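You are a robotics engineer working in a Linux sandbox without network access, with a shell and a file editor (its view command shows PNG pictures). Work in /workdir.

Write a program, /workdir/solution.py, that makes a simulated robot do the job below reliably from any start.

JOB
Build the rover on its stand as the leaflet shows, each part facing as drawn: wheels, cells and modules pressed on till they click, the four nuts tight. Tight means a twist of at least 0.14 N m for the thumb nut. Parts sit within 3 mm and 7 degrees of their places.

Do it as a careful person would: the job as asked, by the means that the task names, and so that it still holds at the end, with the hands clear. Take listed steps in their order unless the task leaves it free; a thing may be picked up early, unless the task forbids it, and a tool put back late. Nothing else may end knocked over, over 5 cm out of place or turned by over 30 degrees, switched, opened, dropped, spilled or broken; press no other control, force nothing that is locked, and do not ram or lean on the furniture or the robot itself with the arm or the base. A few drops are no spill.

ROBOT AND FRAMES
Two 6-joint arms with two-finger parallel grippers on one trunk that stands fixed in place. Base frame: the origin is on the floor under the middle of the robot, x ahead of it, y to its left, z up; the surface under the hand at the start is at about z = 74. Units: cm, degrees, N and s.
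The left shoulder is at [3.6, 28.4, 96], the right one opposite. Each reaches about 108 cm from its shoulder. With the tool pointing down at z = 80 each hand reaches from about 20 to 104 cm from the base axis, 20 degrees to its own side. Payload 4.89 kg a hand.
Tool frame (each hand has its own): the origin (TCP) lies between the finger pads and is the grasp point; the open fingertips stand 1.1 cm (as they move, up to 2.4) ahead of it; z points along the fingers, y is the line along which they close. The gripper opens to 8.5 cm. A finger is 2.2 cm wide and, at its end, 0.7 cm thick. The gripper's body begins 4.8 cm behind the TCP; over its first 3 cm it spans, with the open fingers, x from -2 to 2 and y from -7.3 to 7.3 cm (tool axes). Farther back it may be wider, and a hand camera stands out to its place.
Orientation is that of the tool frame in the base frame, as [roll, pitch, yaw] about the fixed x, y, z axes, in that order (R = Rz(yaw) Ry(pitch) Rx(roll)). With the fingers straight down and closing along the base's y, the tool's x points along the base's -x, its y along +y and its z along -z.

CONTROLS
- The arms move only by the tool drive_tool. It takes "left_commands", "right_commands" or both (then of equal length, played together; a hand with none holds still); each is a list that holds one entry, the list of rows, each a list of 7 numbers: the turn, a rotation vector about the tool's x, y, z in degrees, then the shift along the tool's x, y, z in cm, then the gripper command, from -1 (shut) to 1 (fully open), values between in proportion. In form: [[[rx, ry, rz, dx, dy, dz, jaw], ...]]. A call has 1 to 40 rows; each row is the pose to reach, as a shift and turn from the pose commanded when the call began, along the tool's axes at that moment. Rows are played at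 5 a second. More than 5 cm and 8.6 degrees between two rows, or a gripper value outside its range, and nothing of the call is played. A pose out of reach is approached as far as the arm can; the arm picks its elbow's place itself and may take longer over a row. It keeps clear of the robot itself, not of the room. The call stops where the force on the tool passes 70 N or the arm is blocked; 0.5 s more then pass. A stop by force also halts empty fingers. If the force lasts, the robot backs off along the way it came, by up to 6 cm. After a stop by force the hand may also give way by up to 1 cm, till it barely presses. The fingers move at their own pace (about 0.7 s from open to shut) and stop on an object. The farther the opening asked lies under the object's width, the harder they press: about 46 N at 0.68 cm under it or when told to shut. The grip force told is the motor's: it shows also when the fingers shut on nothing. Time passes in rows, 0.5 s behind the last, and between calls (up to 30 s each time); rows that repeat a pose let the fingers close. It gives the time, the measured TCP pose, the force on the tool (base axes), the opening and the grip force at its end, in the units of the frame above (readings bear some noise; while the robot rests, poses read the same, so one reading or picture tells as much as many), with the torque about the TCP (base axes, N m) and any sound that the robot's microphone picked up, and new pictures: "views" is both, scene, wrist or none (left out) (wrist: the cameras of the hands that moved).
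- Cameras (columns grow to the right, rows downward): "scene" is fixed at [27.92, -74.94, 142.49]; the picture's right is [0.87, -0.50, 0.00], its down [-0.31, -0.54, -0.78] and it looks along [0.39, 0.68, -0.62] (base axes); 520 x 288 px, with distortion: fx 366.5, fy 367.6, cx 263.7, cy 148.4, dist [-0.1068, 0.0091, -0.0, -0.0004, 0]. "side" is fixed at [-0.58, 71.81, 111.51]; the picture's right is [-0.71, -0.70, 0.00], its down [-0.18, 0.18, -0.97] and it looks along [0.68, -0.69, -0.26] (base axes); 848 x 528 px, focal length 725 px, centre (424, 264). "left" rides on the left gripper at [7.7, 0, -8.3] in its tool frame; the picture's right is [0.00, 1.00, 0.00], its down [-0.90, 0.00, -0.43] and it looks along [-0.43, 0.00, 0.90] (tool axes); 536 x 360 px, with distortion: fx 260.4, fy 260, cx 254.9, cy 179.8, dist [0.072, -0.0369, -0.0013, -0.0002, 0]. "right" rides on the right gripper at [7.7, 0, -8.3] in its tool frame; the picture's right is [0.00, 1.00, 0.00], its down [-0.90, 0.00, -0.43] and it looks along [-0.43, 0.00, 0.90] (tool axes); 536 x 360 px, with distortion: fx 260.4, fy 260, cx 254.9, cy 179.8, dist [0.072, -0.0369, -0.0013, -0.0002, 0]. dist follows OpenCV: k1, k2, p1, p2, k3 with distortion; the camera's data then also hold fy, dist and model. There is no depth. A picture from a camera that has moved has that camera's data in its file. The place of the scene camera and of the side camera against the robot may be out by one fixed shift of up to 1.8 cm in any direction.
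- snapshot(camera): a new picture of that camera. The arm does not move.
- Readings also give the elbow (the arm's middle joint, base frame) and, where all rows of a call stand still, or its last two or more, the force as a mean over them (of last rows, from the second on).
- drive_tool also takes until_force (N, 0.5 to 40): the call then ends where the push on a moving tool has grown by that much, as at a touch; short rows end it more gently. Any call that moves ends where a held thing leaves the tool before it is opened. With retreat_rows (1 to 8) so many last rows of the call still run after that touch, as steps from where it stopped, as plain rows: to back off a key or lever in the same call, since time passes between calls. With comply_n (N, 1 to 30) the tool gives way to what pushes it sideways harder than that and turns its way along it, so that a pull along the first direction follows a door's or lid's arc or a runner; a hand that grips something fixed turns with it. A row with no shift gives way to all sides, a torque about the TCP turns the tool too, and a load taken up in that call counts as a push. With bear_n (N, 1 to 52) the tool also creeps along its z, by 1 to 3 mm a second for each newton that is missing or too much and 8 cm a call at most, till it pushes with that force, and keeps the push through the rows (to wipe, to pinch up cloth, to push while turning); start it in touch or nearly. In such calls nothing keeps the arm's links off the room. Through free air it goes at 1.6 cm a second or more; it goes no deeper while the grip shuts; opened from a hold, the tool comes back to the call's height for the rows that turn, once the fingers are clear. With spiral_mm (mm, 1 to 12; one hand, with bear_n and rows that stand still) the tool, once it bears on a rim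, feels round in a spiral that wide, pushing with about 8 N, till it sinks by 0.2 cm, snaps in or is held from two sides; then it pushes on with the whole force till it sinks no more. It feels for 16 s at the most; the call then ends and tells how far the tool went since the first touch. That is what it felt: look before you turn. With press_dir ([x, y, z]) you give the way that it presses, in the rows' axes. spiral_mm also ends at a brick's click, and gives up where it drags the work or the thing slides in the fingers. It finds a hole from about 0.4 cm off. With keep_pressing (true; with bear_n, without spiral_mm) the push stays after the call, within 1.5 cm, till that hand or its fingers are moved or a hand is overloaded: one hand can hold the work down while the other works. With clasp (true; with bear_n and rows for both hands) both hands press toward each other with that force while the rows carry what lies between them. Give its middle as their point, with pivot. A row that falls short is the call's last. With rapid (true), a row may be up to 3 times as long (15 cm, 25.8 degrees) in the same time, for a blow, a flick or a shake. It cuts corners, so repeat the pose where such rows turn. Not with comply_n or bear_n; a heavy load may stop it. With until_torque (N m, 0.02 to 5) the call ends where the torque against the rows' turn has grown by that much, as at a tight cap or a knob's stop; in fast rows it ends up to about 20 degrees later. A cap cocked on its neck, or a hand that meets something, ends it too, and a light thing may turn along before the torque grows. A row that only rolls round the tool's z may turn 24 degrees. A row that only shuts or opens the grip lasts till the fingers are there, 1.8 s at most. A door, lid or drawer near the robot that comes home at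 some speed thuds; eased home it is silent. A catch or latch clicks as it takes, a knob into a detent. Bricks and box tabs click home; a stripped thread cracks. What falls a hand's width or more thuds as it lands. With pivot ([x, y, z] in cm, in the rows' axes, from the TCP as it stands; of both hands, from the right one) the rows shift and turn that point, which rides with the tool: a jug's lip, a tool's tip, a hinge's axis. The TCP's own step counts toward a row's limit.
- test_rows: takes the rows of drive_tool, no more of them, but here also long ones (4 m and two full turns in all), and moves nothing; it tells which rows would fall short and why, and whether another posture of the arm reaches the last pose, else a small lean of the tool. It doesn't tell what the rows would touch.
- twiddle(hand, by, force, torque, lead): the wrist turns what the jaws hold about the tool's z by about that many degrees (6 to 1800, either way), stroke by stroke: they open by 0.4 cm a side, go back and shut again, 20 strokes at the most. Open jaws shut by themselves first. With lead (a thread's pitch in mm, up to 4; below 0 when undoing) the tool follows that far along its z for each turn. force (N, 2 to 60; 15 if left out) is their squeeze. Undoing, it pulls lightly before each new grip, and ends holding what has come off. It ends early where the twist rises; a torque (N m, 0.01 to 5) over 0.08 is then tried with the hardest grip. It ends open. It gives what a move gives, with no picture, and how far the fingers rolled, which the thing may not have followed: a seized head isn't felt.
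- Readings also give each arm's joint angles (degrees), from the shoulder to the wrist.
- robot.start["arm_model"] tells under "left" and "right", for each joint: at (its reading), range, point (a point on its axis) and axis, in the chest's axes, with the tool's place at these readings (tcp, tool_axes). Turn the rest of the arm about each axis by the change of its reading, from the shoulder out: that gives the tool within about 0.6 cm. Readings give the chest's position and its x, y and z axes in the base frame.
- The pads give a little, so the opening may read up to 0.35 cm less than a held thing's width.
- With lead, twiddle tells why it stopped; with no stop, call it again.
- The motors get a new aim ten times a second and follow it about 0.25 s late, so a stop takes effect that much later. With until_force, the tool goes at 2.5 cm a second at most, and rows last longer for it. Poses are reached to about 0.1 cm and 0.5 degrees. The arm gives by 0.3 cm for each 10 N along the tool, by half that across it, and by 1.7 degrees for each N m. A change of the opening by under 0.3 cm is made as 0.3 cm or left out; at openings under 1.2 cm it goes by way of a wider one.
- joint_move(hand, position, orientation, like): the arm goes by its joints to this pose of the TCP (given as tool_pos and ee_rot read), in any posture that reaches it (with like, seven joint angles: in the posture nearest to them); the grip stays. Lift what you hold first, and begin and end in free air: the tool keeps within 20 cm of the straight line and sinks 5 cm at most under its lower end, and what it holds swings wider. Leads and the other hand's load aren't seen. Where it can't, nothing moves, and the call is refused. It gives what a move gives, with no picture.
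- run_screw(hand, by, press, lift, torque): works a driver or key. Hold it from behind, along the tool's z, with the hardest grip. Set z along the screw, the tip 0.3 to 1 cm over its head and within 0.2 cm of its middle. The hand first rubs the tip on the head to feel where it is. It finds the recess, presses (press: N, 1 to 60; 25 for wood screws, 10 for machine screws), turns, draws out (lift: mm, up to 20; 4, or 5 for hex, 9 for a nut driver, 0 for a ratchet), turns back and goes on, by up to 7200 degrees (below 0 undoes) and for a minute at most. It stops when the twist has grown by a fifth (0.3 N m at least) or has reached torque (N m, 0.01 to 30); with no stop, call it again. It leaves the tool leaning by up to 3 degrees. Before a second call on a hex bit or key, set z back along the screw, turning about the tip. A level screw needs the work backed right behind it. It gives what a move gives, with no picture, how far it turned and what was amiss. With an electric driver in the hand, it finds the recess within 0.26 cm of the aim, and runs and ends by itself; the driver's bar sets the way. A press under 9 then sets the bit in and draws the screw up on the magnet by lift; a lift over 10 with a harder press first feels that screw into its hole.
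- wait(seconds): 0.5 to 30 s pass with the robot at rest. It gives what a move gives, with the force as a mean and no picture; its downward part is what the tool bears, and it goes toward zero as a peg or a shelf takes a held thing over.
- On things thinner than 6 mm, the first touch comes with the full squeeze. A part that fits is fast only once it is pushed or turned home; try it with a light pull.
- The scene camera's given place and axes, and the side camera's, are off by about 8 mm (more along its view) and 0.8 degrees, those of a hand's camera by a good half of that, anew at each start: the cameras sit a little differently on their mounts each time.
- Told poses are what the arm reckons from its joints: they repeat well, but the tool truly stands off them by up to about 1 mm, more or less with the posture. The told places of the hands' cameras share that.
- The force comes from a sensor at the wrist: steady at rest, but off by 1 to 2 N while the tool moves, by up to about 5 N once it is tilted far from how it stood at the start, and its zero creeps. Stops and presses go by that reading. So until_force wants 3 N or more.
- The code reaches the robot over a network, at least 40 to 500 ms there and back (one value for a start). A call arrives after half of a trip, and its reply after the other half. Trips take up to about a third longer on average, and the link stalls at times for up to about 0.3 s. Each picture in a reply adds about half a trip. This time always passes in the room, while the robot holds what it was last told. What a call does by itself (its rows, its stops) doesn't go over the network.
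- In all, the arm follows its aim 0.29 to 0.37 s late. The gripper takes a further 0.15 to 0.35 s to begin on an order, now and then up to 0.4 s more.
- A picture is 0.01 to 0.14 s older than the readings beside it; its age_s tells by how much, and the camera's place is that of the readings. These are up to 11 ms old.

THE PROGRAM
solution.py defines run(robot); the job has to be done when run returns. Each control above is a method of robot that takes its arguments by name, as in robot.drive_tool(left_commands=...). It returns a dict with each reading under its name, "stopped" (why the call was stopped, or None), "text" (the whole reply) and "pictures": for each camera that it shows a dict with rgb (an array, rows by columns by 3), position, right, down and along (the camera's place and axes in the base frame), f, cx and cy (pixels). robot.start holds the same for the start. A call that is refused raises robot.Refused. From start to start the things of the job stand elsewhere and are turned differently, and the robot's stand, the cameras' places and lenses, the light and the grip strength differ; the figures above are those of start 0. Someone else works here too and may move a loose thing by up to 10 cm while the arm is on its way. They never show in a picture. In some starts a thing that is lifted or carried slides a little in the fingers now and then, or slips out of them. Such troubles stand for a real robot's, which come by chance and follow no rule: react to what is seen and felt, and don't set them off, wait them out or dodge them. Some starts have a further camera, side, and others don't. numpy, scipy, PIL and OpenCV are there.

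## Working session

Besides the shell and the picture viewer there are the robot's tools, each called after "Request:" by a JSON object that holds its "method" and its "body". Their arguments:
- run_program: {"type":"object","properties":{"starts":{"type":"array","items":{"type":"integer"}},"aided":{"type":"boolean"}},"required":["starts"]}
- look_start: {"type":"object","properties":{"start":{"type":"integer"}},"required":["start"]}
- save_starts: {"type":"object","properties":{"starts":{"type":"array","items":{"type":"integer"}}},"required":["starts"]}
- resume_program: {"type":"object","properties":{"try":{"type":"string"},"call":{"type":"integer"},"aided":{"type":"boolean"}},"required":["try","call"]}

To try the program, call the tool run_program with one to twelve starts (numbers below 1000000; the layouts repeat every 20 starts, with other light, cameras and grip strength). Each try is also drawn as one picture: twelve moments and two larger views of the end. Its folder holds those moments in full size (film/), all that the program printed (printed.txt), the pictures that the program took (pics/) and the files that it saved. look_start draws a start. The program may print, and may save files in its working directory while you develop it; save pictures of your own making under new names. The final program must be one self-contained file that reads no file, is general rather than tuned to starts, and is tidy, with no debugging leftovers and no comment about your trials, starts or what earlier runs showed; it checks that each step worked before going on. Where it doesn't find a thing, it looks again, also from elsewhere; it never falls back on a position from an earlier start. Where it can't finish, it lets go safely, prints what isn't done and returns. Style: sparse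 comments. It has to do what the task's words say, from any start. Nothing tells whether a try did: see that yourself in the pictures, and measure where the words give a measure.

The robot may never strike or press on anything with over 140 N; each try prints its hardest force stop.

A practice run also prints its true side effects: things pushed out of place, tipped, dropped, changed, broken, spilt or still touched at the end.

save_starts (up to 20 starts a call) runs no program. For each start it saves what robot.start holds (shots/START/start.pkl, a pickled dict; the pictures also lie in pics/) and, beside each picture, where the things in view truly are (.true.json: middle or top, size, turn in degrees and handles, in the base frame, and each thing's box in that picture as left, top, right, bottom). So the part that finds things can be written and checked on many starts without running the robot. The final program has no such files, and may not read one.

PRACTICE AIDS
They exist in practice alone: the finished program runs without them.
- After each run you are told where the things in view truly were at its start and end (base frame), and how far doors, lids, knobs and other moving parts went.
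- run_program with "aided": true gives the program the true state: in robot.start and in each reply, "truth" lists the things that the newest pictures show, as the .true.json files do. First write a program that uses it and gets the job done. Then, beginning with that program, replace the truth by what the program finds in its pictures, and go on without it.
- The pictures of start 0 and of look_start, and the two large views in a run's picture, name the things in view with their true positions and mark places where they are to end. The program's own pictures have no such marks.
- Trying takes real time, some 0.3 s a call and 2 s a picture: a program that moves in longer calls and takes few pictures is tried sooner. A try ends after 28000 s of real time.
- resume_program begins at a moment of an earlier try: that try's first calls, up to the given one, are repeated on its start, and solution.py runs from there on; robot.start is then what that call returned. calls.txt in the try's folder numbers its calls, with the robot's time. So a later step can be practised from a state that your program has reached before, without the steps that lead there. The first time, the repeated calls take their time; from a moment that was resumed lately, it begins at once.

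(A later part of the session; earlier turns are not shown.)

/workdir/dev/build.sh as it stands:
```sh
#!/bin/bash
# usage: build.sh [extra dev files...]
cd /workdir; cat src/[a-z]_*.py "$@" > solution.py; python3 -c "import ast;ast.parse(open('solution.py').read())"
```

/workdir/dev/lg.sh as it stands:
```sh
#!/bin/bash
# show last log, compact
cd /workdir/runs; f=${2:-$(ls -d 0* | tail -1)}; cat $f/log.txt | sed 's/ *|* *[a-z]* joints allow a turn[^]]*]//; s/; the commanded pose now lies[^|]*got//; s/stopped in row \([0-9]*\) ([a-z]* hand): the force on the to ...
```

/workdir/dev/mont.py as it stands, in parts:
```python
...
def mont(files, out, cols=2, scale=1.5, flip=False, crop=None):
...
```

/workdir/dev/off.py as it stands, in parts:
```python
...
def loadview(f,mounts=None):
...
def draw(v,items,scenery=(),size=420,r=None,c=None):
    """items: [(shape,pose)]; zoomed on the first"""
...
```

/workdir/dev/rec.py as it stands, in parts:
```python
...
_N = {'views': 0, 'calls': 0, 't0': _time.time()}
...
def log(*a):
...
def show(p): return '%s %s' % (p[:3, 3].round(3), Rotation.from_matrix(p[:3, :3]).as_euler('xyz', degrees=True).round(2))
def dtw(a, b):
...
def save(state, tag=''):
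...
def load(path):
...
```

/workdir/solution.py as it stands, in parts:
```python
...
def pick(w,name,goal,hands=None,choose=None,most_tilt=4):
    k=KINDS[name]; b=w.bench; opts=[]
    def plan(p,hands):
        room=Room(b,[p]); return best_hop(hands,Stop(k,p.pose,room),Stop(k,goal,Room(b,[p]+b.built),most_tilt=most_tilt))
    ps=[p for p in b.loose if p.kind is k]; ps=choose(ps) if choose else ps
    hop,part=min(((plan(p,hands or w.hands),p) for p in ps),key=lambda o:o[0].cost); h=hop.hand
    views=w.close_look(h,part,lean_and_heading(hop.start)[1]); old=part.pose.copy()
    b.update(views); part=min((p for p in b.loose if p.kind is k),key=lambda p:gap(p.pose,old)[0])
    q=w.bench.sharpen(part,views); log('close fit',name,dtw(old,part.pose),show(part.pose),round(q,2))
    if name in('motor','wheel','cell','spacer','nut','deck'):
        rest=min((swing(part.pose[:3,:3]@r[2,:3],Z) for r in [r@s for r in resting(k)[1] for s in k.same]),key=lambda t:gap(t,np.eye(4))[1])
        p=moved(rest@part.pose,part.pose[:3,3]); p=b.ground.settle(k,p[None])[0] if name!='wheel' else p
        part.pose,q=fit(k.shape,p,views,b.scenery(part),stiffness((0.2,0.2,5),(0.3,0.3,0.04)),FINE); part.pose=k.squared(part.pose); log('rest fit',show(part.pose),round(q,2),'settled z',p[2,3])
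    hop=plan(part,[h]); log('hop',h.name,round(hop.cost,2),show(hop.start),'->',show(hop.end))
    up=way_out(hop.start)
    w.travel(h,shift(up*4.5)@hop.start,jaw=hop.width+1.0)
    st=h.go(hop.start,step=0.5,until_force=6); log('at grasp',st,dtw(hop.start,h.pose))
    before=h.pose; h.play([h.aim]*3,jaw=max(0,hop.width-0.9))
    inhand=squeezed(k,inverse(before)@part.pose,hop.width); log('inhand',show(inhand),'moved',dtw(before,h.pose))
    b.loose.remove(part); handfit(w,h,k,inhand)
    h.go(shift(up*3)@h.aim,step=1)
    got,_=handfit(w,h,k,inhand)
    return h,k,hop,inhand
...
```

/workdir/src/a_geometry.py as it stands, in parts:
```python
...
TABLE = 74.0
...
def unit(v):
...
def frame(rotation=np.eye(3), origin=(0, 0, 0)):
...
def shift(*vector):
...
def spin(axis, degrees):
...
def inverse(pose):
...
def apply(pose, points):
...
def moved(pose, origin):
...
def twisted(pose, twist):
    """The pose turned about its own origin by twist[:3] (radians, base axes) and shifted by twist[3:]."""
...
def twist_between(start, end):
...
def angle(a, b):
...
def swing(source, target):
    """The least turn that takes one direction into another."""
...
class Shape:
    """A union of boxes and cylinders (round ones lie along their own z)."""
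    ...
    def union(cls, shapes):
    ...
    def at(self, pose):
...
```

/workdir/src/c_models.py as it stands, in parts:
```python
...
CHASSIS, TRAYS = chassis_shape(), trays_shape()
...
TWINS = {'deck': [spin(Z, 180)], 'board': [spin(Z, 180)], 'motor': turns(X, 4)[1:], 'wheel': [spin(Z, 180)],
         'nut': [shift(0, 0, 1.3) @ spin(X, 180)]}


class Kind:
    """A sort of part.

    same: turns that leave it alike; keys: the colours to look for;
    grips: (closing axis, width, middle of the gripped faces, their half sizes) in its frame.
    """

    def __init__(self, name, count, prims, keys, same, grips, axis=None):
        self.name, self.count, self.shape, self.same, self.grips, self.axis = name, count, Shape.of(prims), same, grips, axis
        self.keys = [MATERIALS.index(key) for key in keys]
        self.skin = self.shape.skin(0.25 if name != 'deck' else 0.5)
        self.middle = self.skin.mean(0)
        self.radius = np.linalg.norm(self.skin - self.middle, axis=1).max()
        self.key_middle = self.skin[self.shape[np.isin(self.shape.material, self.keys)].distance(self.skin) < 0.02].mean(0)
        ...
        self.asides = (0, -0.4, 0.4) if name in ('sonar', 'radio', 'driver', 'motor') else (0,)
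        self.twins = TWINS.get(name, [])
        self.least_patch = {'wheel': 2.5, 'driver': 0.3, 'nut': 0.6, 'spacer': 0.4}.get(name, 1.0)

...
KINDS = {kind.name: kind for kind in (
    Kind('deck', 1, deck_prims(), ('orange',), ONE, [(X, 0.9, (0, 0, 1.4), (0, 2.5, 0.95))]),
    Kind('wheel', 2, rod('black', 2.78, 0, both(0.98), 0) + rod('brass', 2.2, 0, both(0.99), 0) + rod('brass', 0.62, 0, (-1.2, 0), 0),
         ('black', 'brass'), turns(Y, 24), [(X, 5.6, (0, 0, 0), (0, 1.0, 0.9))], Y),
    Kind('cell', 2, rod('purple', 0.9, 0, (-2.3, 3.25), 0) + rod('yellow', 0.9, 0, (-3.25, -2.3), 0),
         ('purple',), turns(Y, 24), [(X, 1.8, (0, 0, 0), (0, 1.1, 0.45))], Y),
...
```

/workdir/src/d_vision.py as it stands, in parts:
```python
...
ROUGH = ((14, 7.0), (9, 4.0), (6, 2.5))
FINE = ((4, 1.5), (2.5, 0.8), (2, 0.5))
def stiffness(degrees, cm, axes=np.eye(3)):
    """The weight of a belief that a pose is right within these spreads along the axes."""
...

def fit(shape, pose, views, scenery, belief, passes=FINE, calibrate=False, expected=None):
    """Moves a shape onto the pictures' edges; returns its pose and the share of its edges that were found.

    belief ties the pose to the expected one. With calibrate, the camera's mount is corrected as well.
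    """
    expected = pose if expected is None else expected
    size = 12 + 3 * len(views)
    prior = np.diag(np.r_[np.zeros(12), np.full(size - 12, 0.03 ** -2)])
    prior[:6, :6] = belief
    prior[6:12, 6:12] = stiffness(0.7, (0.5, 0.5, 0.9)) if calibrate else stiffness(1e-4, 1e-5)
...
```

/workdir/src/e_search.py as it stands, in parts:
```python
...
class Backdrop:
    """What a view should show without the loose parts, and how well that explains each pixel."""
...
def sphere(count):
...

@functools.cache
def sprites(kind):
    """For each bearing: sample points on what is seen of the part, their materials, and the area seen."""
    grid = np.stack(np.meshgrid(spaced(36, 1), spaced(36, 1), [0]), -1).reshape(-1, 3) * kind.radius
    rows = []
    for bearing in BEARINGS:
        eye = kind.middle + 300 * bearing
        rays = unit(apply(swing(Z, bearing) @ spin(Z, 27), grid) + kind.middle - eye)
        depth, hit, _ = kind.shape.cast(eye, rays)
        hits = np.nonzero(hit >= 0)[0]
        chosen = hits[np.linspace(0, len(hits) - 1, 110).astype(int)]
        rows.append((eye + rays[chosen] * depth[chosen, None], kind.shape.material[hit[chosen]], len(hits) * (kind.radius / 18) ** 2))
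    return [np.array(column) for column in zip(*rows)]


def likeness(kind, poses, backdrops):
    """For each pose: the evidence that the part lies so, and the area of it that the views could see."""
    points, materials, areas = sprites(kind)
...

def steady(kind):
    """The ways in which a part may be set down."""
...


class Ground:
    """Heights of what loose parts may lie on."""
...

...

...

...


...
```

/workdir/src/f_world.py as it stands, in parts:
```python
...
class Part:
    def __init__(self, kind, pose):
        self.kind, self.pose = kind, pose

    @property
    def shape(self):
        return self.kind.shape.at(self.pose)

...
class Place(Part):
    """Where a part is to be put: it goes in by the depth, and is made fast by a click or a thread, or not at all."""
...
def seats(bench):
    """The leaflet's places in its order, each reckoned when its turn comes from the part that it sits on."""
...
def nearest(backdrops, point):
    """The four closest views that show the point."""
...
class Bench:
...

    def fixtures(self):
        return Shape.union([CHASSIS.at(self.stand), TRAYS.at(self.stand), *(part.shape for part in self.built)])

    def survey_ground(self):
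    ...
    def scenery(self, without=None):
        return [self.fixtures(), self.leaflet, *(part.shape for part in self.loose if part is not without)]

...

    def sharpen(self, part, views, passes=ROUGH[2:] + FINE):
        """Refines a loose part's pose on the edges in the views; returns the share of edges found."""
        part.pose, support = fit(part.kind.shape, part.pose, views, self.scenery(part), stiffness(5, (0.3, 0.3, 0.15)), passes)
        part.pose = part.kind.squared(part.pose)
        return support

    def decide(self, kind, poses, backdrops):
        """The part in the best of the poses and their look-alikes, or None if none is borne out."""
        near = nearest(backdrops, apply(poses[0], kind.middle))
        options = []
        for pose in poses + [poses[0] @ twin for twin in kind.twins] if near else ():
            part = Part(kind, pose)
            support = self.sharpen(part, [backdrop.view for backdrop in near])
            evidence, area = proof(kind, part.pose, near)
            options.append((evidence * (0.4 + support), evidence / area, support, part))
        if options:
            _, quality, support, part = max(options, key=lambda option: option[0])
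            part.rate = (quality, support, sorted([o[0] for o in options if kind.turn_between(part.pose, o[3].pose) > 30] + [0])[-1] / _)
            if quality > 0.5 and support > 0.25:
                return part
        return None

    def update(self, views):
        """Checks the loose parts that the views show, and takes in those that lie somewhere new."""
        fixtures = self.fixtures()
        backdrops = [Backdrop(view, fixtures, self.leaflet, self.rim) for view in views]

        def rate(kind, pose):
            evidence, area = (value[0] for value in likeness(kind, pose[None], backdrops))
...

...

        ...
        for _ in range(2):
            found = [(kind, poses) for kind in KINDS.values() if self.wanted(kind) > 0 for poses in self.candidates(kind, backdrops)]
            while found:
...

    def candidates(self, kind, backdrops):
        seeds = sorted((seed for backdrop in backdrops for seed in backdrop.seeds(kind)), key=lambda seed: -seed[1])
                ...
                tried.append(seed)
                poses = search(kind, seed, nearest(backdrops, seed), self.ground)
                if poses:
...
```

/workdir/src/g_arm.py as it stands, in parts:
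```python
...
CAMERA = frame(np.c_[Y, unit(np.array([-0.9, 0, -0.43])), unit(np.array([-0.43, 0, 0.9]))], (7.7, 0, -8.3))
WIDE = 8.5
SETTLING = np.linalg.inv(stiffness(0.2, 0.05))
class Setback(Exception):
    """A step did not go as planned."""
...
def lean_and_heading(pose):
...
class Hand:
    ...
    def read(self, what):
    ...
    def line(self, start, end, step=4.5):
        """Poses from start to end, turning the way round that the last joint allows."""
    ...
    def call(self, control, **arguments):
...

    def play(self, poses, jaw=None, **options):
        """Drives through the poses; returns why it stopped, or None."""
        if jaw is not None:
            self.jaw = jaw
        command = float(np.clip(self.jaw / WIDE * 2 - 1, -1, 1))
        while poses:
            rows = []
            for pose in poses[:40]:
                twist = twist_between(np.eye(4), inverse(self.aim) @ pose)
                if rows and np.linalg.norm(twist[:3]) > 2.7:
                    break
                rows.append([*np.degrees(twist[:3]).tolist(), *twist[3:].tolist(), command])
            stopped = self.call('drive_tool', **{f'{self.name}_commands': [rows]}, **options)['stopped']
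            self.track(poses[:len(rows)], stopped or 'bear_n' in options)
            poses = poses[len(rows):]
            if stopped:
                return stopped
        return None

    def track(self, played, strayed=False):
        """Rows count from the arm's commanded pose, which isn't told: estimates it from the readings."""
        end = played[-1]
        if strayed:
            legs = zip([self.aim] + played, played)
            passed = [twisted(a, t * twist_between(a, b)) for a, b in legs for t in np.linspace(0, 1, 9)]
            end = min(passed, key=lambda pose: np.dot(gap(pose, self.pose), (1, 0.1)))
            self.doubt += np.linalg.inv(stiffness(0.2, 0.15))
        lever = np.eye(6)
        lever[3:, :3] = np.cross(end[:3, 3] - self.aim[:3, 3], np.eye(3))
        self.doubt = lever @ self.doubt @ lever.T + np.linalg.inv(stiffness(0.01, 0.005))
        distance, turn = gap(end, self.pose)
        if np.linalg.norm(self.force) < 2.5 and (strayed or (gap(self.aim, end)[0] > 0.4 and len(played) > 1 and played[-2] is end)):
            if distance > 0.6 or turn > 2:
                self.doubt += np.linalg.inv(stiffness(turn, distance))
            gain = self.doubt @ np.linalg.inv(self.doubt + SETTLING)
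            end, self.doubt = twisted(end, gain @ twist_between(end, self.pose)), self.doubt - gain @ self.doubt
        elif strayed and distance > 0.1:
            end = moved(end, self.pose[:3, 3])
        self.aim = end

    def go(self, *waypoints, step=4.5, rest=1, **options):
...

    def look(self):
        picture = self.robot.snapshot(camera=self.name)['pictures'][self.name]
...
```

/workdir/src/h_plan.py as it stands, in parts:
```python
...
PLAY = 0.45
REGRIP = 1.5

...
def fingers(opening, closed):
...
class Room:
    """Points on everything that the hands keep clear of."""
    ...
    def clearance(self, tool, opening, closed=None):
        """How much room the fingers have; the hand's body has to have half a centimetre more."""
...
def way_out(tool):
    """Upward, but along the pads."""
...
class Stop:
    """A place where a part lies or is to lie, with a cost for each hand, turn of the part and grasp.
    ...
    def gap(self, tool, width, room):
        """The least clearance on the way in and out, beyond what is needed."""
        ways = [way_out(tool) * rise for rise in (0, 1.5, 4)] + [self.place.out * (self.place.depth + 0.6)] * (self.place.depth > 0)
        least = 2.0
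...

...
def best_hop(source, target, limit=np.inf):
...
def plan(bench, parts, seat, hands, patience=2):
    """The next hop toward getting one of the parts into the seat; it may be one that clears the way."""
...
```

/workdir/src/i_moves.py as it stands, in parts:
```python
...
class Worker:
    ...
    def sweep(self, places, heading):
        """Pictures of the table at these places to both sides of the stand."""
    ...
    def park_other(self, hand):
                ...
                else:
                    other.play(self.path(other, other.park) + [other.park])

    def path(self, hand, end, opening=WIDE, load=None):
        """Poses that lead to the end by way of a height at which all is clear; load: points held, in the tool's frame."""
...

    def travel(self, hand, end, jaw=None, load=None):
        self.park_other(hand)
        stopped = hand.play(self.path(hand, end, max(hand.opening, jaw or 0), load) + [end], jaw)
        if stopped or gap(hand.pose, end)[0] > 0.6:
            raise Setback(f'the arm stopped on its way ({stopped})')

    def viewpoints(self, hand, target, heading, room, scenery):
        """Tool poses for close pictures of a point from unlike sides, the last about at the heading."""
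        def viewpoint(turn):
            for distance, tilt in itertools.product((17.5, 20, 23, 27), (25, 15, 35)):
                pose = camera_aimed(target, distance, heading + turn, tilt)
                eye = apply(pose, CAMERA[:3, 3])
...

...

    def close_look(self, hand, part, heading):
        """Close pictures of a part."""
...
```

```bash
cd /workdir && python3 - <<'E'
s=open('src/g_arm.py').read()
old=s[s.index("    def play(self"):s.index("    def look(self")]
new='''    def play(self, poses, jaw=None, **options):
        """Drives through the poses; returns why it stopped, or None."""
        if jaw is not None:
            self.jaw = jaw
        command = float(np.clip(self.jaw / WIDE * 2 - 1, -1, 1))
        while poses:
            rows = []
            for pose in poses[:40]:
                twist = twist_between(np.eye(4), inverse(self.aim) @ pose)
                if rows and np.linalg.norm(twist[:3]) > 2.7:
                    break
                rows.append([*np.degrees(twist[:3]).tolist(), *twist[3:].tolist(), command])
            stopped = self.call('drive_tool', **{f'{self.name}_commands': [rows]}, **options)['stopped']
            played, poses = poses[:len(rows)], poses[len(rows):]
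            if stopped and 'until_force' in options:
                passed = [twisted(a, t * twist_between(a, b)) for a, b in zip([self.aim] + played, played) for t in np.linspace(0, 1, 9)]
                played = [min(passed, key=lambda pose: np.dot(gap(pose, self.pose), (1, 0.1)))]
                self.doubt += SETTLING
            lever = np.eye(6)
            lever[3:, :3] = np.cross((played[-1] - self.aim)[:3, 3], np.eye(3))
            self.aim, self.doubt = played[-1], lever @ self.doubt @ lever.T + SETTLING / 200
            if 'bear_n' in options or (stopped and ('until_force' not in options or 'measured' in stopped)):
                self.forget_aim()
            if stopped:
                return stopped
        return None

    def forget_aim(self):
        self.aim, self.doubt = self.pose, 4 * SETTLING

    def follow(self, poses, **options):
        """Plays poses through free air. Rows count from the commanded pose, which isn't told: the readings correct its estimate."""
        stopped = self.play(poses + poses[-1:], **options)
        if not stopped:
            distance, turn = gap(self.aim, self.pose)
            if distance > 0.5 or turn > 2:
                self.doubt += np.linalg.inv(stiffness(turn + 0.1, distance + 0.1))
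            gain = self.doubt @ np.linalg.inv(self.doubt + SETTLING)
            self.aim, self.doubt = twisted(self.aim, gain @ twist_between(self.aim, self.pose)), self.doubt - gain @ self.doubt
        return stopped

    def go(self, *waypoints, step=4.5, **options):
        legs = zip((self.aim, *waypoints), waypoints)
        return self.follow([pose for start, end in legs for pose in self.line(start, end, step)], **options)

    def push(self, end, step=0.15, **options):
        """A slow move that may touch."""
        return self.play(self.line(self.aim, end, step) + [end] * 2, **options)

    def grip(self, jaw):
        self.play([self.aim] * 4, jaw)
        return self.opening

'''
s=s.replace(old,new)
open('src/g_arm.py','w').write(s)

s=open('src/i_moves.py').read()
s=s.replace("other.play(self.path(other, other.park) + [other.park])","other.follow(self.path(other, other.park))")
old=s[s.index("    def travel(self"):s.index("    def viewpoints")]
new='''    def travel(self, hand, end, jaw=None, load=None):
        self.park_other(hand)
        for _ in range(2):
            stopped = hand.follow(self.path(hand, end, max(hand.opening, jaw or 0), load), jaw=jaw)
            if stopped:
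                raise Setback(f'the {hand.name} hand {stopped.split(";")[0]}')
            if gap(hand.pose, end)[0] < 0.8:
                return
        raise Setback(f'the {hand.name} hand falls short')

'''
s=s.replace(old,new)
open('src/i_moves.py','w').write(s)

s=open('src/d_vision.py').read()
s=s.replace("def fit(shape, pose, views, scenery, belief, passes=FINE, calibrate=False, expected=None):","def fit(shape, pose, views, scenery, belief, passes=FINE, calibrate=False, expected=None, sizing=0.0):")
s=s.replace('''    belief ties the pose to the expected one. With calibrate, the camera's mount is corrected as well.
''','''    belief ties the pose to the expected one. With calibrate, the camera's mount is corrected as well.
    sizing is the share by which the shape's size may be off, so that size doesn't pass for distance.
''')
s=s.replace('''    prior = np.diag(np.r_[np.zeros(12), np.full(size - 12, 0.03 ** -2)])
''','''    prior = np.zeros((size, size))
    for k, view in enumerate(views):
        sight = sizing * (pose - view.pose)[:3, 3]
        prior[12 + 3 * k:15 + 3 * k, 12 + 3 * k:15 + 3 * k] = np.linalg.inv(0.03 ** 2 * np.eye(3) + np.outer(sight, sight))
''')
open('src/d_vision.py','w').write(s)

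s=open('src/e_search.py').read()
old=s[s.index("@functools.cache\ndef resting"):s.index("class Ground:")]
new='''@functools.cache
def resting(kind):
    """The corners of the part's hull, and the unlike ways in which it can lie on a table."""
    hull = ConvexHull(kind.skin)
    ups, weight = [], kind.middle
    faces = np.unique(np.round(hull.equations, 3), axis=0)
    for face in faces[np.argsort(-faces[:, :3] @ weight - faces[:, 3])]:
        support = kind.skin[kind.skin @ face[:3] + face[3] > -0.03]
        flat = apply(swing(face[:3], Z), support - weight)[:, :2]
        if ConvexHull(flat, qhull_options='QJ').equations[:, 2].max() < 0.12:
            if all(angle(apply(same, face[:3]), -up) > 9 for up in ups for same in kind.same):
                ups.append(-face[:3])
    corners = kind.skin[np.unique((kind.skin @ sphere(300).T).argmax(0))]
    return np.vstack([corners, kind.skin[::len(kind.skin) // 40]]), [swing(up, Z) for up in ups]


'''
s=s.replace(old,new)
open('src/e_search.py','w').write(s)

s=open('src/c_models.py').read()
s=s.replace("class Kind:",'''STEADY = {'wheel': [Y, -Y], 'cell': [X], 'sonar': [X, -X], 'radio': [X], 'motor': [Z, -Z, Y], 'nut': [Z, X], 'spacer': [Z, X],
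          'driver': [(-0.985, 0, 0.17), -Z]}


class Kind:''').replace("spin(X, 180)]}\n\n\nSTEADY","spin(X, 180)]}\nSTEADY")
s=s.replace("        self.twins = TWINS.get(name, [])\n","        self.twins, self.steady = TWINS.get(name, []), [swing(np.array(up), Z) for up in STEADY.get(name, [Z])]\n")
open('src/c_models.py','w').write(s)
s=open('src/h_plan.py').read()
s=s.replace("steady(kind)","kind.steady").replace("(self.place.depth + 0.6)","(self.place.depth + HOVER)").replace("REGRIP = 1.5","HOVER = 1.0\nREGRIP = 1.5")
open('src/h_plan.py','w').write(s)

s=open('src/f_world.py').read()
s=s.replace('''        self.kind, self.pose = kind, pose

    @property
    def shape''','''        self.kind, self.pose = kind, pose
        self.seen_by, self.views = None, []

    @property
    def shape''')
old=s[s.index("    def sharpen(self"):s.index("    def decide(self")]
new='''    def sharpen(self, part, views, passes=ROUGH[2:] + FINE):
        """Refines a loose part's pose on the edges in the views; returns the share of edges found."""
        pose, support = fit(part.kind.shape, part.pose, views, self.scenery(part), stiffness(5, (0.3, 0.3, 0.15)), passes, sizing=0.01)
        part.pose = part.kind.squared(pose)
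        return support

    def level(self, part, views):
        """Refines the pose once more, square on the table if the part lies nearly so."""
        kind, pose, belief = part.kind, part.pose, stiffness(5, 0.2)
        up = pose[2, :3]
        if kind.axis is None:
            square = np.sign(up) * (np.abs(up) == np.abs(up).max())
        else:
            along = kind.axis * (up @ kind.axis)
            square = along if abs(up @ kind.axis) > 0.7 else up - along
        laid = moved(swing(pose[:3, :3] @ square, Z) @ pose, pose[:3, 3])
        laid = shift(0, 0, TABLE - apply(laid, kind.skin)[:, 2].min()) @ laid
        free, support = fit(kind.shape, pose, views, self.scenery(part), belief, sizing=0.01)
        part.pose = free
        if angle(up, square) < 6:
            on_table = abs((laid - pose)[2, 3]) < 0.25
            laid = laid if on_table else moved(laid, pose[:3, 3])
            belief = stiffness((0.1, 0.1, 5), (0.2, 0.2, 0.03 if on_table else 0.2))
            laid, level_support = fit(kind.shape, laid, views, self.scenery(part), belief, sizing=0.01)
            part.pose = laid if level_support > 0.85 * support else free
        return support

'''
s=s.replace(old,new)
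s=s.replace('''    def update(self, views):
        """Checks the loose parts that the views show, and takes in those that lie somewhere new."""
        fixtures = self.fixtures()
        backdrops = [Backdrop(view, fixtures, self.leaflet, self.rim) for view in views]
''','''    def backdrops(self, views):
        fixtures = self.fixtures()
        return [Backdrop(view, fixtures, self.leaflet, self.rim) for view in views]

    def shows(self, part, views):
        """Whether the views bear out that the part lies so."""
        evidence, area = likeness(part.kind, part.pose[None], self.backdrops(views))
        return evidence[0] > 0.5 * area[0]

    def update(self, views, hints=()):
        """Checks the loose parts that the views show, and takes in those that lie somewhere new; hints are likely parts."""
        backdrops = self.backdrops(views)
''')
s=s.replace("for poses in self.candidates(kind, backdrops)]","\n                     for poses in self.candidates(kind, backdrops, [part.pose for part in hints if part.kind is kind])]").replace("> 0 \n","> 0\n")
s=s.replace("def candidates(self, kind, backdrops):","def candidates(self, kind, backdrops, known):").replace("nearest(backdrops, seed), self.ground)","nearest(backdrops, seed), self.ground, known)")
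open('src/f_world.py','w').write(s)
E
cat > src/j_build.py <<'E'


# ---------------------------------------------------------------- building

class Hold:
    """A part in a hand; its pose is in the tool's frame."""

    def __init__(self, bench, hand, part, width):
        self.bench, self.hand, self.kind, self.width = bench, hand, part.kind, width
        axis, _, middle, _ = min(self.kind.grips, key=lambda grip: abs(grip[1] - width))
        held = inverse(hand.pose) @ part.pose
        same = max(self.kind.same, key=lambda same: abs((held @ same)[1, :3] @ axis))
        closing = (held @ same)[:3, :3] @ axis
        squared = swing(closing, Y * np.sign(closing[1])) @ moved(held, (0, 0, 0))
        self.pose = moved(squared, apply(held @ same, middle) * (1, 0, 1) - apply(squared @ same, middle))
        view = hand.look()
        self.first, self.support = self.measure(view, self.pose)
        self.pose = self.measure(view, self.pose, (0.3, 1, 0.3), (0.05, 0.02, 0.03), 0.015)[0]
        self.start = self.pose

    def measure(self, view, pose, degrees=(0.3, 4, 0.3), cm=(0.2, 0.02, 0.2), sizing=0.0):
        belief = stiffness(degrees, cm, view.tool[:3, :3])
        found, support = fit(self.kind.shape, view.tool @ pose, [view], self.bench.scenery(), belief, ROUGH[2:] + FINE, sizing=sizing)
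        return inverse(view.tool) @ found, support

    def review(self, view):
        """Follows the part if it has slid in the fingers."""
        found, support = self.measure(view, self.first)
        log('review', dtw(self.first, found), round(support, 2), round(self.support, 2))
        distance, turn = gap(self.first @ shift(self.kind.middle), found @ shift(self.kind.middle))
        if distance > 0.12 or turn > 2.5:
            self.pose = found @ inverse(self.first) @ self.start

    @property
    def skin(self):
        return apply(self.pose, self.kind.skin)


class Builder(Worker):
    def fill(self, seat):
        """Gets a part into the seat, with new grips and new tries as needed."""
        setbacks = 0
        for _ in range(40):
            try:
                if self.advance(seat):
                    return
            except Setback as setback:
                print(f'{seat.kind.name}: {setback}')
                log('SETBACK', setback)
                setbacks += 1
                self.let_go()
                if setbacks > 7:
                    break
        raise Setback(f'the {seat.kind.name} could not be put in')

    def advance(self, seat):
        """One look or one carry toward filling the seat; returns whether that is done."""
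        bench = self.bench
        parts = self.find(seat)
        part, hop = plan(bench, parts, seat, self.hands)
        if part is None:
            raise Setback('no grip is free')
        log('plan', part.kind.name, show(part.pose), hop.hand.name, round(hop.cost, 2), show(hop.start), '->', show(hop.end), 'seat' if hop.target.place is seat else 'layover')
        if part.seen_by is not hop.hand:
            self.inspect(hop.hand, part, lean_and_heading(hop.start)[1])
            return False
        hold, place = self.pick(part, hop), hop.target.place
        pose = self.put(hold, place, hop.end)
        if place is not seat:
            bench.loose.append(Part(part.kind, pose))
            return False
        self.confirm(hop.hand, seat)
        return True

    def find(self, seat):
        """The loose parts of the seat's kind, the handiest first."""
        bench = self.bench
        for places, heading in SWEEPS:
            if not any(part.kind is seat.kind for part in bench.loose):
                bench.update(self.sweep(places, heading))
        parts = [part for part in bench.loose if part.kind is seat.kind]
        if not parts:
            raise Setback('none is in sight')

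        def effort(part):
            room = Room(bench, [part])
            stops = Stop(Place(part.kind, part.pose), room, self.hands), Stop(seat, room, self.hands)
            return min(best_hop(*stops).cost, 9) + 0.005 * gap(part.pose, seat.pose)[0] - 0.3 * bool(part.seen_by)

        return sorted(parts, key=effort) if len(parts) > 1 else parts

    def inspect(self, hand, part, heading):
        """Decides anew from close pictures how the part lies."""
        bench = self.bench
        views = self.close_look(hand, part, heading)
        bench.loose.remove(part)
        known = list(bench.loose)
        bench.update(views, [part])
        for found in bench.loose:
            if found not in known and found.kind is part.kind and np.linalg.norm(found.middle - part.middle) < 2.5:
                q = bench.level(found, views)
                found.pose, found.seen_by, found.views = found.kind.squared(found.pose), hand, views
                log('inspected', found.kind.name, dtw(part.pose, found.pose), show(found.pose), round(q, 2), np.round(found.rate, 2))
                return
        raise Setback('it is no longer where it was')

    def pick(self, part, hop):
        bench, hand, up = self.bench, hop.hand, way_out(hop.start)
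        play = next((play for play in (1.4, 1.0, 0.7) if hop.source.room.clearance(hop.start, hop.width + play, hop.width) > 0.15), PLAY)
        self.travel(hand, shift(4.5 * up) @ hop.start, jaw=hop.width + play)
        view, planned, part.seen_by = hand.look(), part.pose, None
        if not bench.shows(part, [view]):
            bench.update([view])
            raise Setback('it has been moved')
        bench.level(part, part.views + [view])
        log('regrasp fit', dtw(planned, part.pose))
        grasp = part.pose @ inverse(planned) @ hop.start
        if hand.go(shift(2.5 * up) @ grasp, grasp, step=0.5, until_force=5) and gap(hand.pose, grasp)[0] > 0.5:
            raise Setback('the fingers met something')
        log('at grasp', dtw(grasp, hand.pose))
        if abs(hand.grip(0) - hop.width + 0.1) > 0.35:
            hand.grip(hop.width + play)
            raise Setback('the grip missed')
        bench.loose.remove(part)
        hold = Hold(bench, hand, part, hop.width)
        log('hold', show(hold.pose), 'pre', dtw(inverse(hand.pose) @ part.pose, hold.pose), 'free', dtw(hold.pose, hold.first), round(hold.support, 2))
        hand.go(shift(3 * up) @ hand.aim, step=0.75)
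        return hold

    def put(self, hold, place, end):
        """Carries the part to the place, makes it fast and lets go; returns its pose."""
        hand, kind = hold.hand, hold.kind
        goal = place.pose @ min(kind.same, key=lambda same: gap(place.pose @ same @ inverse(hold.pose), end)[1])
        self.travel(hand, shift(place.out * (place.depth + HOVER)) @ goal @ inverse(hold.pose), load=hold.skin)
        view, hand.tare = hand.look(), hand.read('force')
        hold.review(view)
        if place.depth:
            goal = self.correction(place, view, hold) @ goal
            self.insert(hold, place, goal @ inverse(hold.pose))
        else:
            hand.go(shift(0, 0, 0.5) @ goal @ inverse(hold.pose), step=0.5)
            hand.push(shift(0, 0, -0.1) @ goal @ inverse(hold.pose))
            self.ease(hand, Z)
        pose = hand.pose @ hold.pose
        hand.grip(hold.width + PLAY)
        hand.go(shift(4.5 * way_out(hand.aim)) @ hand.aim, step=0.75)
        return pose

    def correction(self, place, view, hold):
        """The move that takes what the place is on from where it was thought to where this view shows it."""
        bench = self.bench
        shape, pose = (place.host.kind.shape, place.host.pose) if place.host else (CHASSIS, bench.stand)
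        if not place.host and np.linalg.norm(place.middle - pose[:3, 3]) > 14:
            shape = TRAYS
        scenery = [part.shape for part in bench.built + bench.loose if part is not place.host] + [hold.kind.shape.at(view.tool @ hold.pose)]
        found, support = fit(shape, pose, [view], scenery, stiffness((0.03, 0.03, 0.2), (0.06, 0.06, 0.02)), sizing=0.005)
        log('correction', dtw(place.pose, found @ inverse(pose) @ place.pose), round(support, 2))
        return found @ inverse(pose)

    def ease(self, hand, out):
        """Takes the push off."""
        hand.push(shift(out * ((hand.pose - hand.aim)[:3, 3] @ out)) @ hand.aim, step=0.4)

    def insert(self, hold, place, end):
        hand, out = hold.hand, place.out

        def state(tag):
            log('   ', tag, 'left %.2f F %.1f' % ((hand.pose - end)[:3, 3] @ out, hand.force @ out), dtw(end, hand.pose))

        hand.go(shift(out * (place.depth + 0.3)) @ end, step=0.3)
        state('above')
        hand.push(shift(out * (place.depth - 0.3)) @ end)
        state('mouth')
        if hand.force @ out > 4:
            hand.look()
            self.ease(hand, out)
            hand.play([hand.aim] * 3, bear_n=9, spiral_mm=3, press_dir=(-out @ hand.aim[:3, :3]).tolist())
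            state('spiral')
            aside = (hand.pose - end)[:3, 3]
            end = shift(aside - out * (aside @ out)) @ end
        if place.fastening == 'thread':
            return self.screw(hold, place, end)
        if place.depth > 1:
            hand.push(shift(out * 0.4) @ end, step=0.25, until_force=8)
            state('near')
        hand.push(shift(-out * 0.1) @ end)
        state('home')
        for _ in range(10 if place.fastening else 0):
            if 'snap' in hand.reply['text'] or 'click' in hand.reply['text'] or hand.force @ out > 50:
                break
            hand.push(shift(-out * 0.25) @ hand.aim)
            state('press')
        hand.look()
        self.ease(hand, out)
        state('eased')

    def screw(self, hold, place, end):
        raise KeyError

    def confirm(self, hand, seat):
        """Checks in close pictures that the part sits in its place."""
        bench, part = self.bench, Part(seat.kind, seat.pose)
        bench.built.append(part)
        views = self.close_look(hand, part, lean_and_heading(hand.aim)[1])
        bench.built.remove(part)
        pose, support = fit(part.kind.shape, seat.pose, views, bench.scenery(), stiffness(5, 0.3), ROUGH[1:] + FINE, sizing=0.01)
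        log('CHECK', seat.kind.name, dtw(seat.pose, pose), show(inverse(bench.stand) @ pose), round(support, 2), bench.shows(part, views))
        if seat.kind.name in ('deck', 'board'):
            part.pose = fit(part.kind.shape, seat.pose, views, bench.scenery(), stiffness((0.1, 0.1, 1), (0.1, 0.1, 0.03)), sizing=0.005)[0]
        bench.built.append(part)
        bench.ground = bench.survey_ground()

    def let_go(self):
        for hand in self.hands:
            if hand.jaw == 0:
                hand.grip(hand.opening + 1)
                hand.go(shift(0, 0, 5) @ hand.aim, step=1)


SWEEPS = ((((0, 8), (-12, 14), (-12, 38), (10, 38), (10, 18)), 0), (((0, 0), (-10, 25), (8, 25), (0, 45)), 60))
E
cat > dev/px.py <<'E'
def resume(robot, path):
    _N['robot']=robot; old=load(path); w=Builder.__new__(Builder); w.__dict__.update(old.__dict__)
    for h in w.hands:
        h.reply=robot.start
        if not hasattr(h,'doubt'): h.aim=h.pose; h.doubt=SETTLING.copy(); h.tare=np.zeros(3)
    for p in w.bench.loose+w.bench.built: p.seen_by=None; p.views=[]
    return w
def goon(w,until=99):
    for i,seat in enumerate(seats(w.bench)):
        if i>=until: break
        if i>=len(w.bench.built):
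            log('==== SEAT',i,seat.kind.name); w.fill(seat)
            for p in w.bench.loose+w.bench.built: p.seen_by=None; p.views=[]
            save(w,seat.kind.name)
E
cat > dev/p2.py <<'E'
def run(robot):
    w=resume(robot,'/workdir/runs/011_start13/state0150.pk')
    goon(w,11)
E
dev/build.sh dev/rec.py dev/px.py dev/p2.py
```

```text
(no output)
```

Request:
{"method": "resume_program", "body": {"try": "011_start13", "call": 150}}

```text
start 13: the program crashed; ended at 359 s after 20 calls; force stops 0; side effects: none; picture: runs/012_start13/film.png
truly, at the start (base frame, cm): rover motor middle [50.3, 12.4, 75.2], turned -26.0 degrees; rover motor middle [53.3, -9.5, 75.2], turned 171.0 degrees; deck spacer middle [64.0, 34.6, 75.8], turned 73.0 degrees; deck spacer middle [74.7, 26.2, 75.8], turned 90.0 degrees; deck spacer middle [70.8, 31.1, 75.8], turned 80.0 degrees; deck spacer middle [51.9, 22.9, 75.8], turned 105.0 degrees; rover deck middle [65.5, -37.5, 75.4], turned -72.0 degrees; rover wheel middle [51.2, 31.4, 77.2], turned 0.0 degrees; rover wheel middle [51.2, -15.4, 77.2], turned 180.0 degrees; rover cell middle [58.8, 40.2, 74.9], turned -75.0 degrees; rover cell middle [77.7, 35.9, 74.9], turned -165.0 degrees; thumb nut middle [59.8, -3.1, 74.6], turned 81.0 degrees; thumb nut middle [47.3, 3.7, 74.6], turned -102.0 degrees; thumb nut middle [54.5, -4.6, 74.6], turned 173.0 degrees; thumb nut middle [47.4, -20.5, 74.6], turned -83.0 degrees; control board middle [77.0, -12.9, 75.4], turned 37.0 degrees
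truly, at the end (base frame, cm): rover motor middle [68.6, 13.4, 77.8], turned 90.0 degrees; rover motor middle [68.7, 2.6, 77.8], turned 90.0 degrees; deck spacer middle [64.0, 34.6, 75.8], turned 73.0 degrees; deck spacer middle [74.7, 26.2, 75.8], turned 90.0 degrees; deck spacer middle [70.8, 31.1, 75.8], turned 80.0 degrees; deck spacer middle [51.9, 22.9, 75.8], turned 105.0 degrees; rover deck middle [65.5, -37.5, 75.4], turned -72.0 degrees; rover wheel middle [66.5, 15.3, 77.7], turned 27.0 degrees; rover wheel middle [66.6, 0.6, 77.7], turned 112.0 degrees; rover cell middle [62.6, 7.9, 77.7], turned -90.0 degrees; rover cell middle [77.7, 35.9, 74.9], turned -165.0 degrees; thumb nut middle [59.8, -3.1, 74.6], turned 81.0 degrees; thumb nut middle [47.3, 3.7, 74.6], turned -102.0 degrees; thumb nut middle [54.5, -4.6, 74.6], turned 173.0 degrees; thumb nut middle [47.4, -20.5, 74.6], turned -83.0 degrees; control board middle [77.0, -12.9, 75.4], turned 37.0 degrees
Traceback (most recent call last):
  File "solution.py", line 1851, in run
    goon(w,11)
    ~~~~^^^^^^
  File "solution.py", line 1846, in goon
    log('==== SEAT',i,seat.kind.name); w.fill(seat)
                                       ~~~~~~^^^^^^
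  File "solution.py", line 1621, in fill
    if self.advance(seat):
       ~~~~~~~~~~~~^^^^^^
  File "solution.py", line 1648, in advance
    self.confirm(hop.hand, seat)
    ~~~~~~~~~~~~^^^^^^^^^^^^^^^^
  File "solution.py", line 1782, in confirm
    pose, support = fit(part.kind.shape, seat.pose, views, bench.scenery(), stiffness(5, 0.3), ROUGH[1:] + FINE, sizing=0.01)
                    ~~~^^^^^^^^^^^^^^^^^^^^^^^^^^^^^^^^^^^^^^^^^^^^^^^^^^^^^^^^^^^^^^^^^^^^^^^^^^^^^^^^^^^^^^^^^^^^^^^^^^^^^^
  File "solution.py", line 595, in fit
    state = np.r_[twist_between(expected, pose), twist_between(np.eye(4), views[0].mount) * calibrate, drift.ravel()]
                                                                          ~~~~~^^^
IndexError: list index out of range
```

```bash
cd /workdir && dev/lg.sh | cut -c1-230
```

```text
[150 47s] ==== SEAT 4 cell
[150 47s] plan cell [58.655 40.261 75.003] [ 1.79 0. 15.17] left 0.38 [58.67 40.204 76.886] [180. -1.79 105.17] -> [62.581 8.045 79.551] [-179.98 -0.05 90. ] seat
[151 49s] l drive_tool 15 t322 [58.94 40.18 82.99] F [0.8 0.4 0.9] T [-0.07 0.12 0.02] w 8.53 g 0.1
[153 52s] l drive_tool 13 t326 [58.76 39.9 82.89] F [1.2 0.3 0.5] T [-0.06 0.18 0.02] w 8.53 g 0.1
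[154 54s] inspected cell d[ 0.142 -0.076 -0.107] r[-1.74 -0.47 -0.31] [58.797 40.186 74.896] [-0.01 0. 14.85] 0.6 [2.88 0.6 0.62]
[154 54s] plan cell [58.797 40.186 74.896] [-0.01 0. 14.85] left 0.37 [58.797 40.186 76.78 ] [180. 0.01 104.85] -> [62.581 8.045 79.551] [-179.98 -0.05 90. ] seat
[155 55s] l drive_tool 3 t330 [58.83 40.19 81.27] F [1.3 0.3 0.6] T [-0.05 0.2 0.01] w 3.23 g 0.1
[156 56s] regrasp fit d[-0.018 -0.013 0.005] r[-0. -0. 0.]
[157 58s] l drive_tool 10 {'until_force': 5} t334 [58.83 40.13 76.77] F [1. 0.3 0.9] T [-0.04 0.17 0.02] w 3.23 g 0.1
[157 58s] at grasp d[ 0.051 -0.043 -0.015] r[ 0.13 -0.07 0.25]
[158 59s] l drive_tool 4 t336 [58.83 40.13 76.77] F [1.2 0.2 1. ] T [-0.02 0.17 0.01] w 1.84 g 38.7
[159 60s] hold [ 0.029 -0.003 1.869] [178.61 0. 90.09] pre d[-0.022 0.039 -0. ] r[-0.1 -1.28 -0.16] free d[-0.121 0.002 0.154] r[-0. -0.31 0.01] 0.37
[160 62s] l drive_tool 5 t339 [58.76 40.13 79.79] F [ 1. 0.5 -0.4] T [-0.08 0.16 0.01] w 1.84 g 38.5
[161 65s] l drive_tool 12 t342 [62.54 7.95 82.13] F [1.1 0.3 0.8] T [-0.05 0.18 0.02] w 1.84 g 38.7
[162 66s] review d[ 0.077 0.006 -0.113] r[-0. 1.28 -0.06] 0.34 0.37
[162 66s] correction d[ 0.049 -0.082 0.004] r[ 0.02 -0.01 0.14] 0.4
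[163 69s] l drive_tool 4 t345 [62.61 7.87 81.29] F [1.3 0.3 0.6] T [-0.05 0.2 0.01] w 1.84 g 39.1
[163 69s] above left 1.87 F -0.2 d[-0.018 0.014 1.866] r[0.22 0.08 0.14]
[164 72s] l drive_tool 6 t347 [62.62 7.91 80.72] F [0.7 0.5 0.3] T [-0.06 0.11 0.01] w 1.84 g 39.1
[164 72s] mouth left 1.30 F -0.5 d[-0.008 0.054 1.296] r[0.22 0.08 0.14]
[165 75s] l drive_tool 6 {'until_force': 8} t350 [62.67 7.91 80.1 ] F [-0.4 0.9 6.6] T [0. 0.19 0.02] w 1.84 g 39.2
[165 75s] near left 0.68 F 5.8 d[0.042 0.054 0.676] r[ 0.22 -0.02 0.14]
[166 78s] l drive_tool 6 t352 [62.62 7.88 79.59] F [0.4 0.6 6.2] T [-0.03 0.22 0. ] w 1.84 g 38.9 | heard: snap
[166 78s] home left 0.17 F 5.4 d[-0.008 0.024 0.166] r[ 0.22 -0.02 0.14]
[168 81s] l drive_tool 3 t354 [62.62 7.88 79.59] F [1.5 0.4 1. ] T [-0.12 0.21 0.03] w 1.84 g 39.0
[168 81s] eased left 0.17 F 0.2 d[-0.008 0.024 0.166] r[0.22 0.08 0.14]
[169 84s] l drive_tool 4 t357 [62.62 7.88 79.59] F [1.9 0.3 1. ] T [-0.06 0.28 0.02] w 2.28 g 0.1
[170 85s] l drive_tool 7 t359 [62.6 7.88 84.12] F [0.9 0.1 0.2] T [-0.03 0.14 0. ] w 2.28 g 0.1
```

```bash
cd /workdir && python3 - <<'E'
s=open('src/f_world.py').read()
s=s.replace('''    def fixtures(self):
        return Shape.union([CHASSIS.at(self.stand), TRAYS.at(self.stand), *(part.shape for part in self.built)])''','''    def fixtures(self, without=None):
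        return Shape.union([CHASSIS.at(self.stand), TRAYS.at(self.stand), *(part.shape for part in self.built if part is not without)])''')
s=s.replace("return [self.fixtures(), self.leaflet,","return [self.fixtures(without), self.leaflet,")
open('src/f_world.py','w').write(s)
E
cd dev; grep " look " ../runs/012_start13/log.txt; cat > /tmp/t.py <<'E'
import sys; sys.path.insert(0,'/workdir/dev')
from off import *
k=KINDS['cell']; ims=[]
def P(t,e): return frame(Rotation.from_euler('xyz',e,degrees=True).as_matrix(),t)
for n in (56,57):
    v=loadview(f'/workdir/runs/012_start13/v{n:03d}.pkl'); p=v.tool@P([0.029,0,1.869],[180,0,90])
    ims.append(draw(v,[(k.shape,p)],size=520))
v=loadview(f'/workdir/runs/012_start13/v054.pkl'); ims.append(draw(v,[(k.shape,P([58.797,40.186,74.896],[0,0,14.85]))],size=520))
mont(ims,'/workdir/pics/m.png',3,1)
E
OMP_NUM_THREADS=1 python3 /tmp/t.py
```

```text
[152 50s] look left v053
[154 53s] look left v054
[156 56s] look left v055
[159 60s] look left v056
[162 66s] look left v057
[167 79s] look left v058
```

View /workdir/pics/m.png

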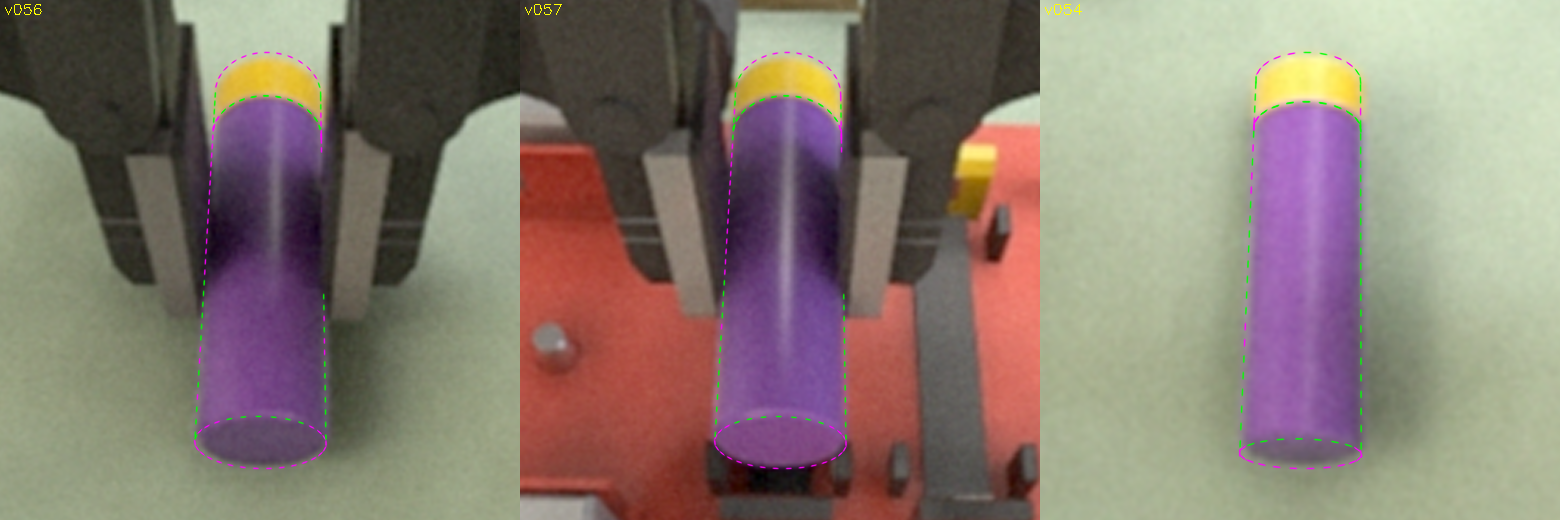

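```bash
cd /workdir && python3 - <<'E'
s=open('src/j_build.py').read()
old=s[s.index("        log('review'"):s.index("    @property\n    def skin")]
new='''        before, after = (apply(pose, self.kind.middle) for pose in (self.first, found))
        aside = np.linalg.norm(np.cross(after - before, unit(before - CAMERA[:3, 3])))
        log('review', dtw(self.first, found), 'aside %.3f' % aside, round(support, 2), round(self.support, 2))
        if aside > 0.06 or gap(self.first, found)[1] > 3:
            self.pose = found @ inverse(self.first) @ self.start

'''
s=s.replace(old,new)
open('src/j_build.py','w').write(s)
E
dev/build.sh dev/rec.py dev/px.py dev/p2.py
```

```text
(no output)
```

Request:
{"method": "resume_program", "body": {"try": "011_start13", "call": 150}}

```text
start 13: the program crashed; ended at 468 s after 69 calls; force stops 0; side effects: none; picture: runs/013_start13/film.png
truly, at the start (base frame, cm): rover motor middle [50.3, 12.4, 75.2], turned -26.0 degrees; rover motor middle [53.3, -9.5, 75.2], turned 171.0 degrees; deck spacer middle [64.0, 34.6, 75.8], turned 73.0 degrees; deck spacer middle [74.7, 26.2, 75.8], turned 90.0 degrees; deck spacer middle [70.8, 31.1, 75.8], turned 80.0 degrees; deck spacer middle [51.9, 22.9, 75.8], turned 105.0 degrees; rover deck middle [65.5, -37.5, 75.4], turned -72.0 degrees; rover wheel middle [51.2, 31.4, 77.2], turned 0.0 degrees; rover wheel middle [51.2, -15.4, 77.2], turned 180.0 degrees; rover cell middle [58.8, 40.2, 74.9], turned -75.0 degrees; rover cell middle [77.7, 35.9, 74.9], turned -165.0 degrees; thumb nut middle [59.8, -3.1, 74.6], turned 81.0 degrees; thumb nut middle [47.3, 3.7, 74.6], turned -102.0 degrees; thumb nut middle [54.5, -4.6, 74.6], turned 173.0 degrees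; thumb nut middle [47.4, -20.5, 74.6], turned -83.0 degrees; control board middle [77.0, -12.9, 75.4], turned 37.0 degrees
truly, at the end (base frame, cm): rover motor middle [68.7, 13.4, 77.8], turned 90.0 degrees; rover motor middle [68.7, 2.6, 77.8], turned 90.0 degrees; deck spacer middle [64.0, 34.6, 75.8], turned 73.0 degrees; deck spacer middle [73.4, 12.6, 78.4], turned 90.0 degrees; deck spacer middle [70.8, 31.1, 75.8], turned 80.0 degrees; deck spacer middle [51.9, 22.9, 75.8], turned 105.0 degrees; rover deck middle [65.5, -37.5, 75.4], turned -72.0 degrees; rover wheel middle [66.6, 15.3, 77.7], turned 26.0 degrees; rover wheel middle [66.6, 0.6, 77.7], turned 111.0 degrees; rover cell middle [62.7, 8.0, 77.8], turned -90.0 degrees; rover cell middle [59.5, 7.9, 77.7], turned -90.0 degrees; thumb nut middle [59.8, -3.1, 74.6], turned 81.0 degrees; thumb nut middle [47.3, 3.7, 74.6], turned -102.0 degrees; thumb nut middle [54.5, -4.6, 74.6], turned 173.0 degrees; thumb nut middle [47.4, -20.5, 74.6], turned -83.0 degrees; control board middle [77.0, -12.9, 75.4], turned 37.0 degrees
Traceback (most recent call last):
  File "solution.py", line 1852, in run
    goon(w,11)
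    ~~~~^^^^^^
  File "solution.py", line 1847, in goon
    log('==== SEAT',i,seat.kind.name); w.fill(seat)
                                       ~~~~~~^^^^^^
  File "solution.py", line 1622, in fill
    if self.advance(seat):
       ~~~~~~~~~~~~^^^^^^
  File "solution.py", line 1649, in advance
    self.confirm(hop.hand, seat)
    ~~~~~~~~~~~~^^^^^^^^^^^^^^^^
  File "solution.py", line 1783, in confirm
    pose, support = fit(part.kind.shape, seat.pose, views, bench.scenery(), stiffness(5, 0.3), ROUGH[1:] + FINE, sizing=0.01)
                    ~~~^^^^^^^^^^^^^^^^^^^^^^^^^^^^^^^^^^^^^^^^^^^^^^^^^^^^^^^^^^^^^^^^^^^^^^^^^^^^^^^^^^^^^^^^^^^^^^^^^^^^^^
  File "solution.py", line 595, in fit
    state = np.r_[twist_between(expected, pose), twist_between(np.eye(4), views[0].mount) * calibrate, drift.ravel()]
                                                                          ~~~~~^^^
IndexError: list index out of range
```

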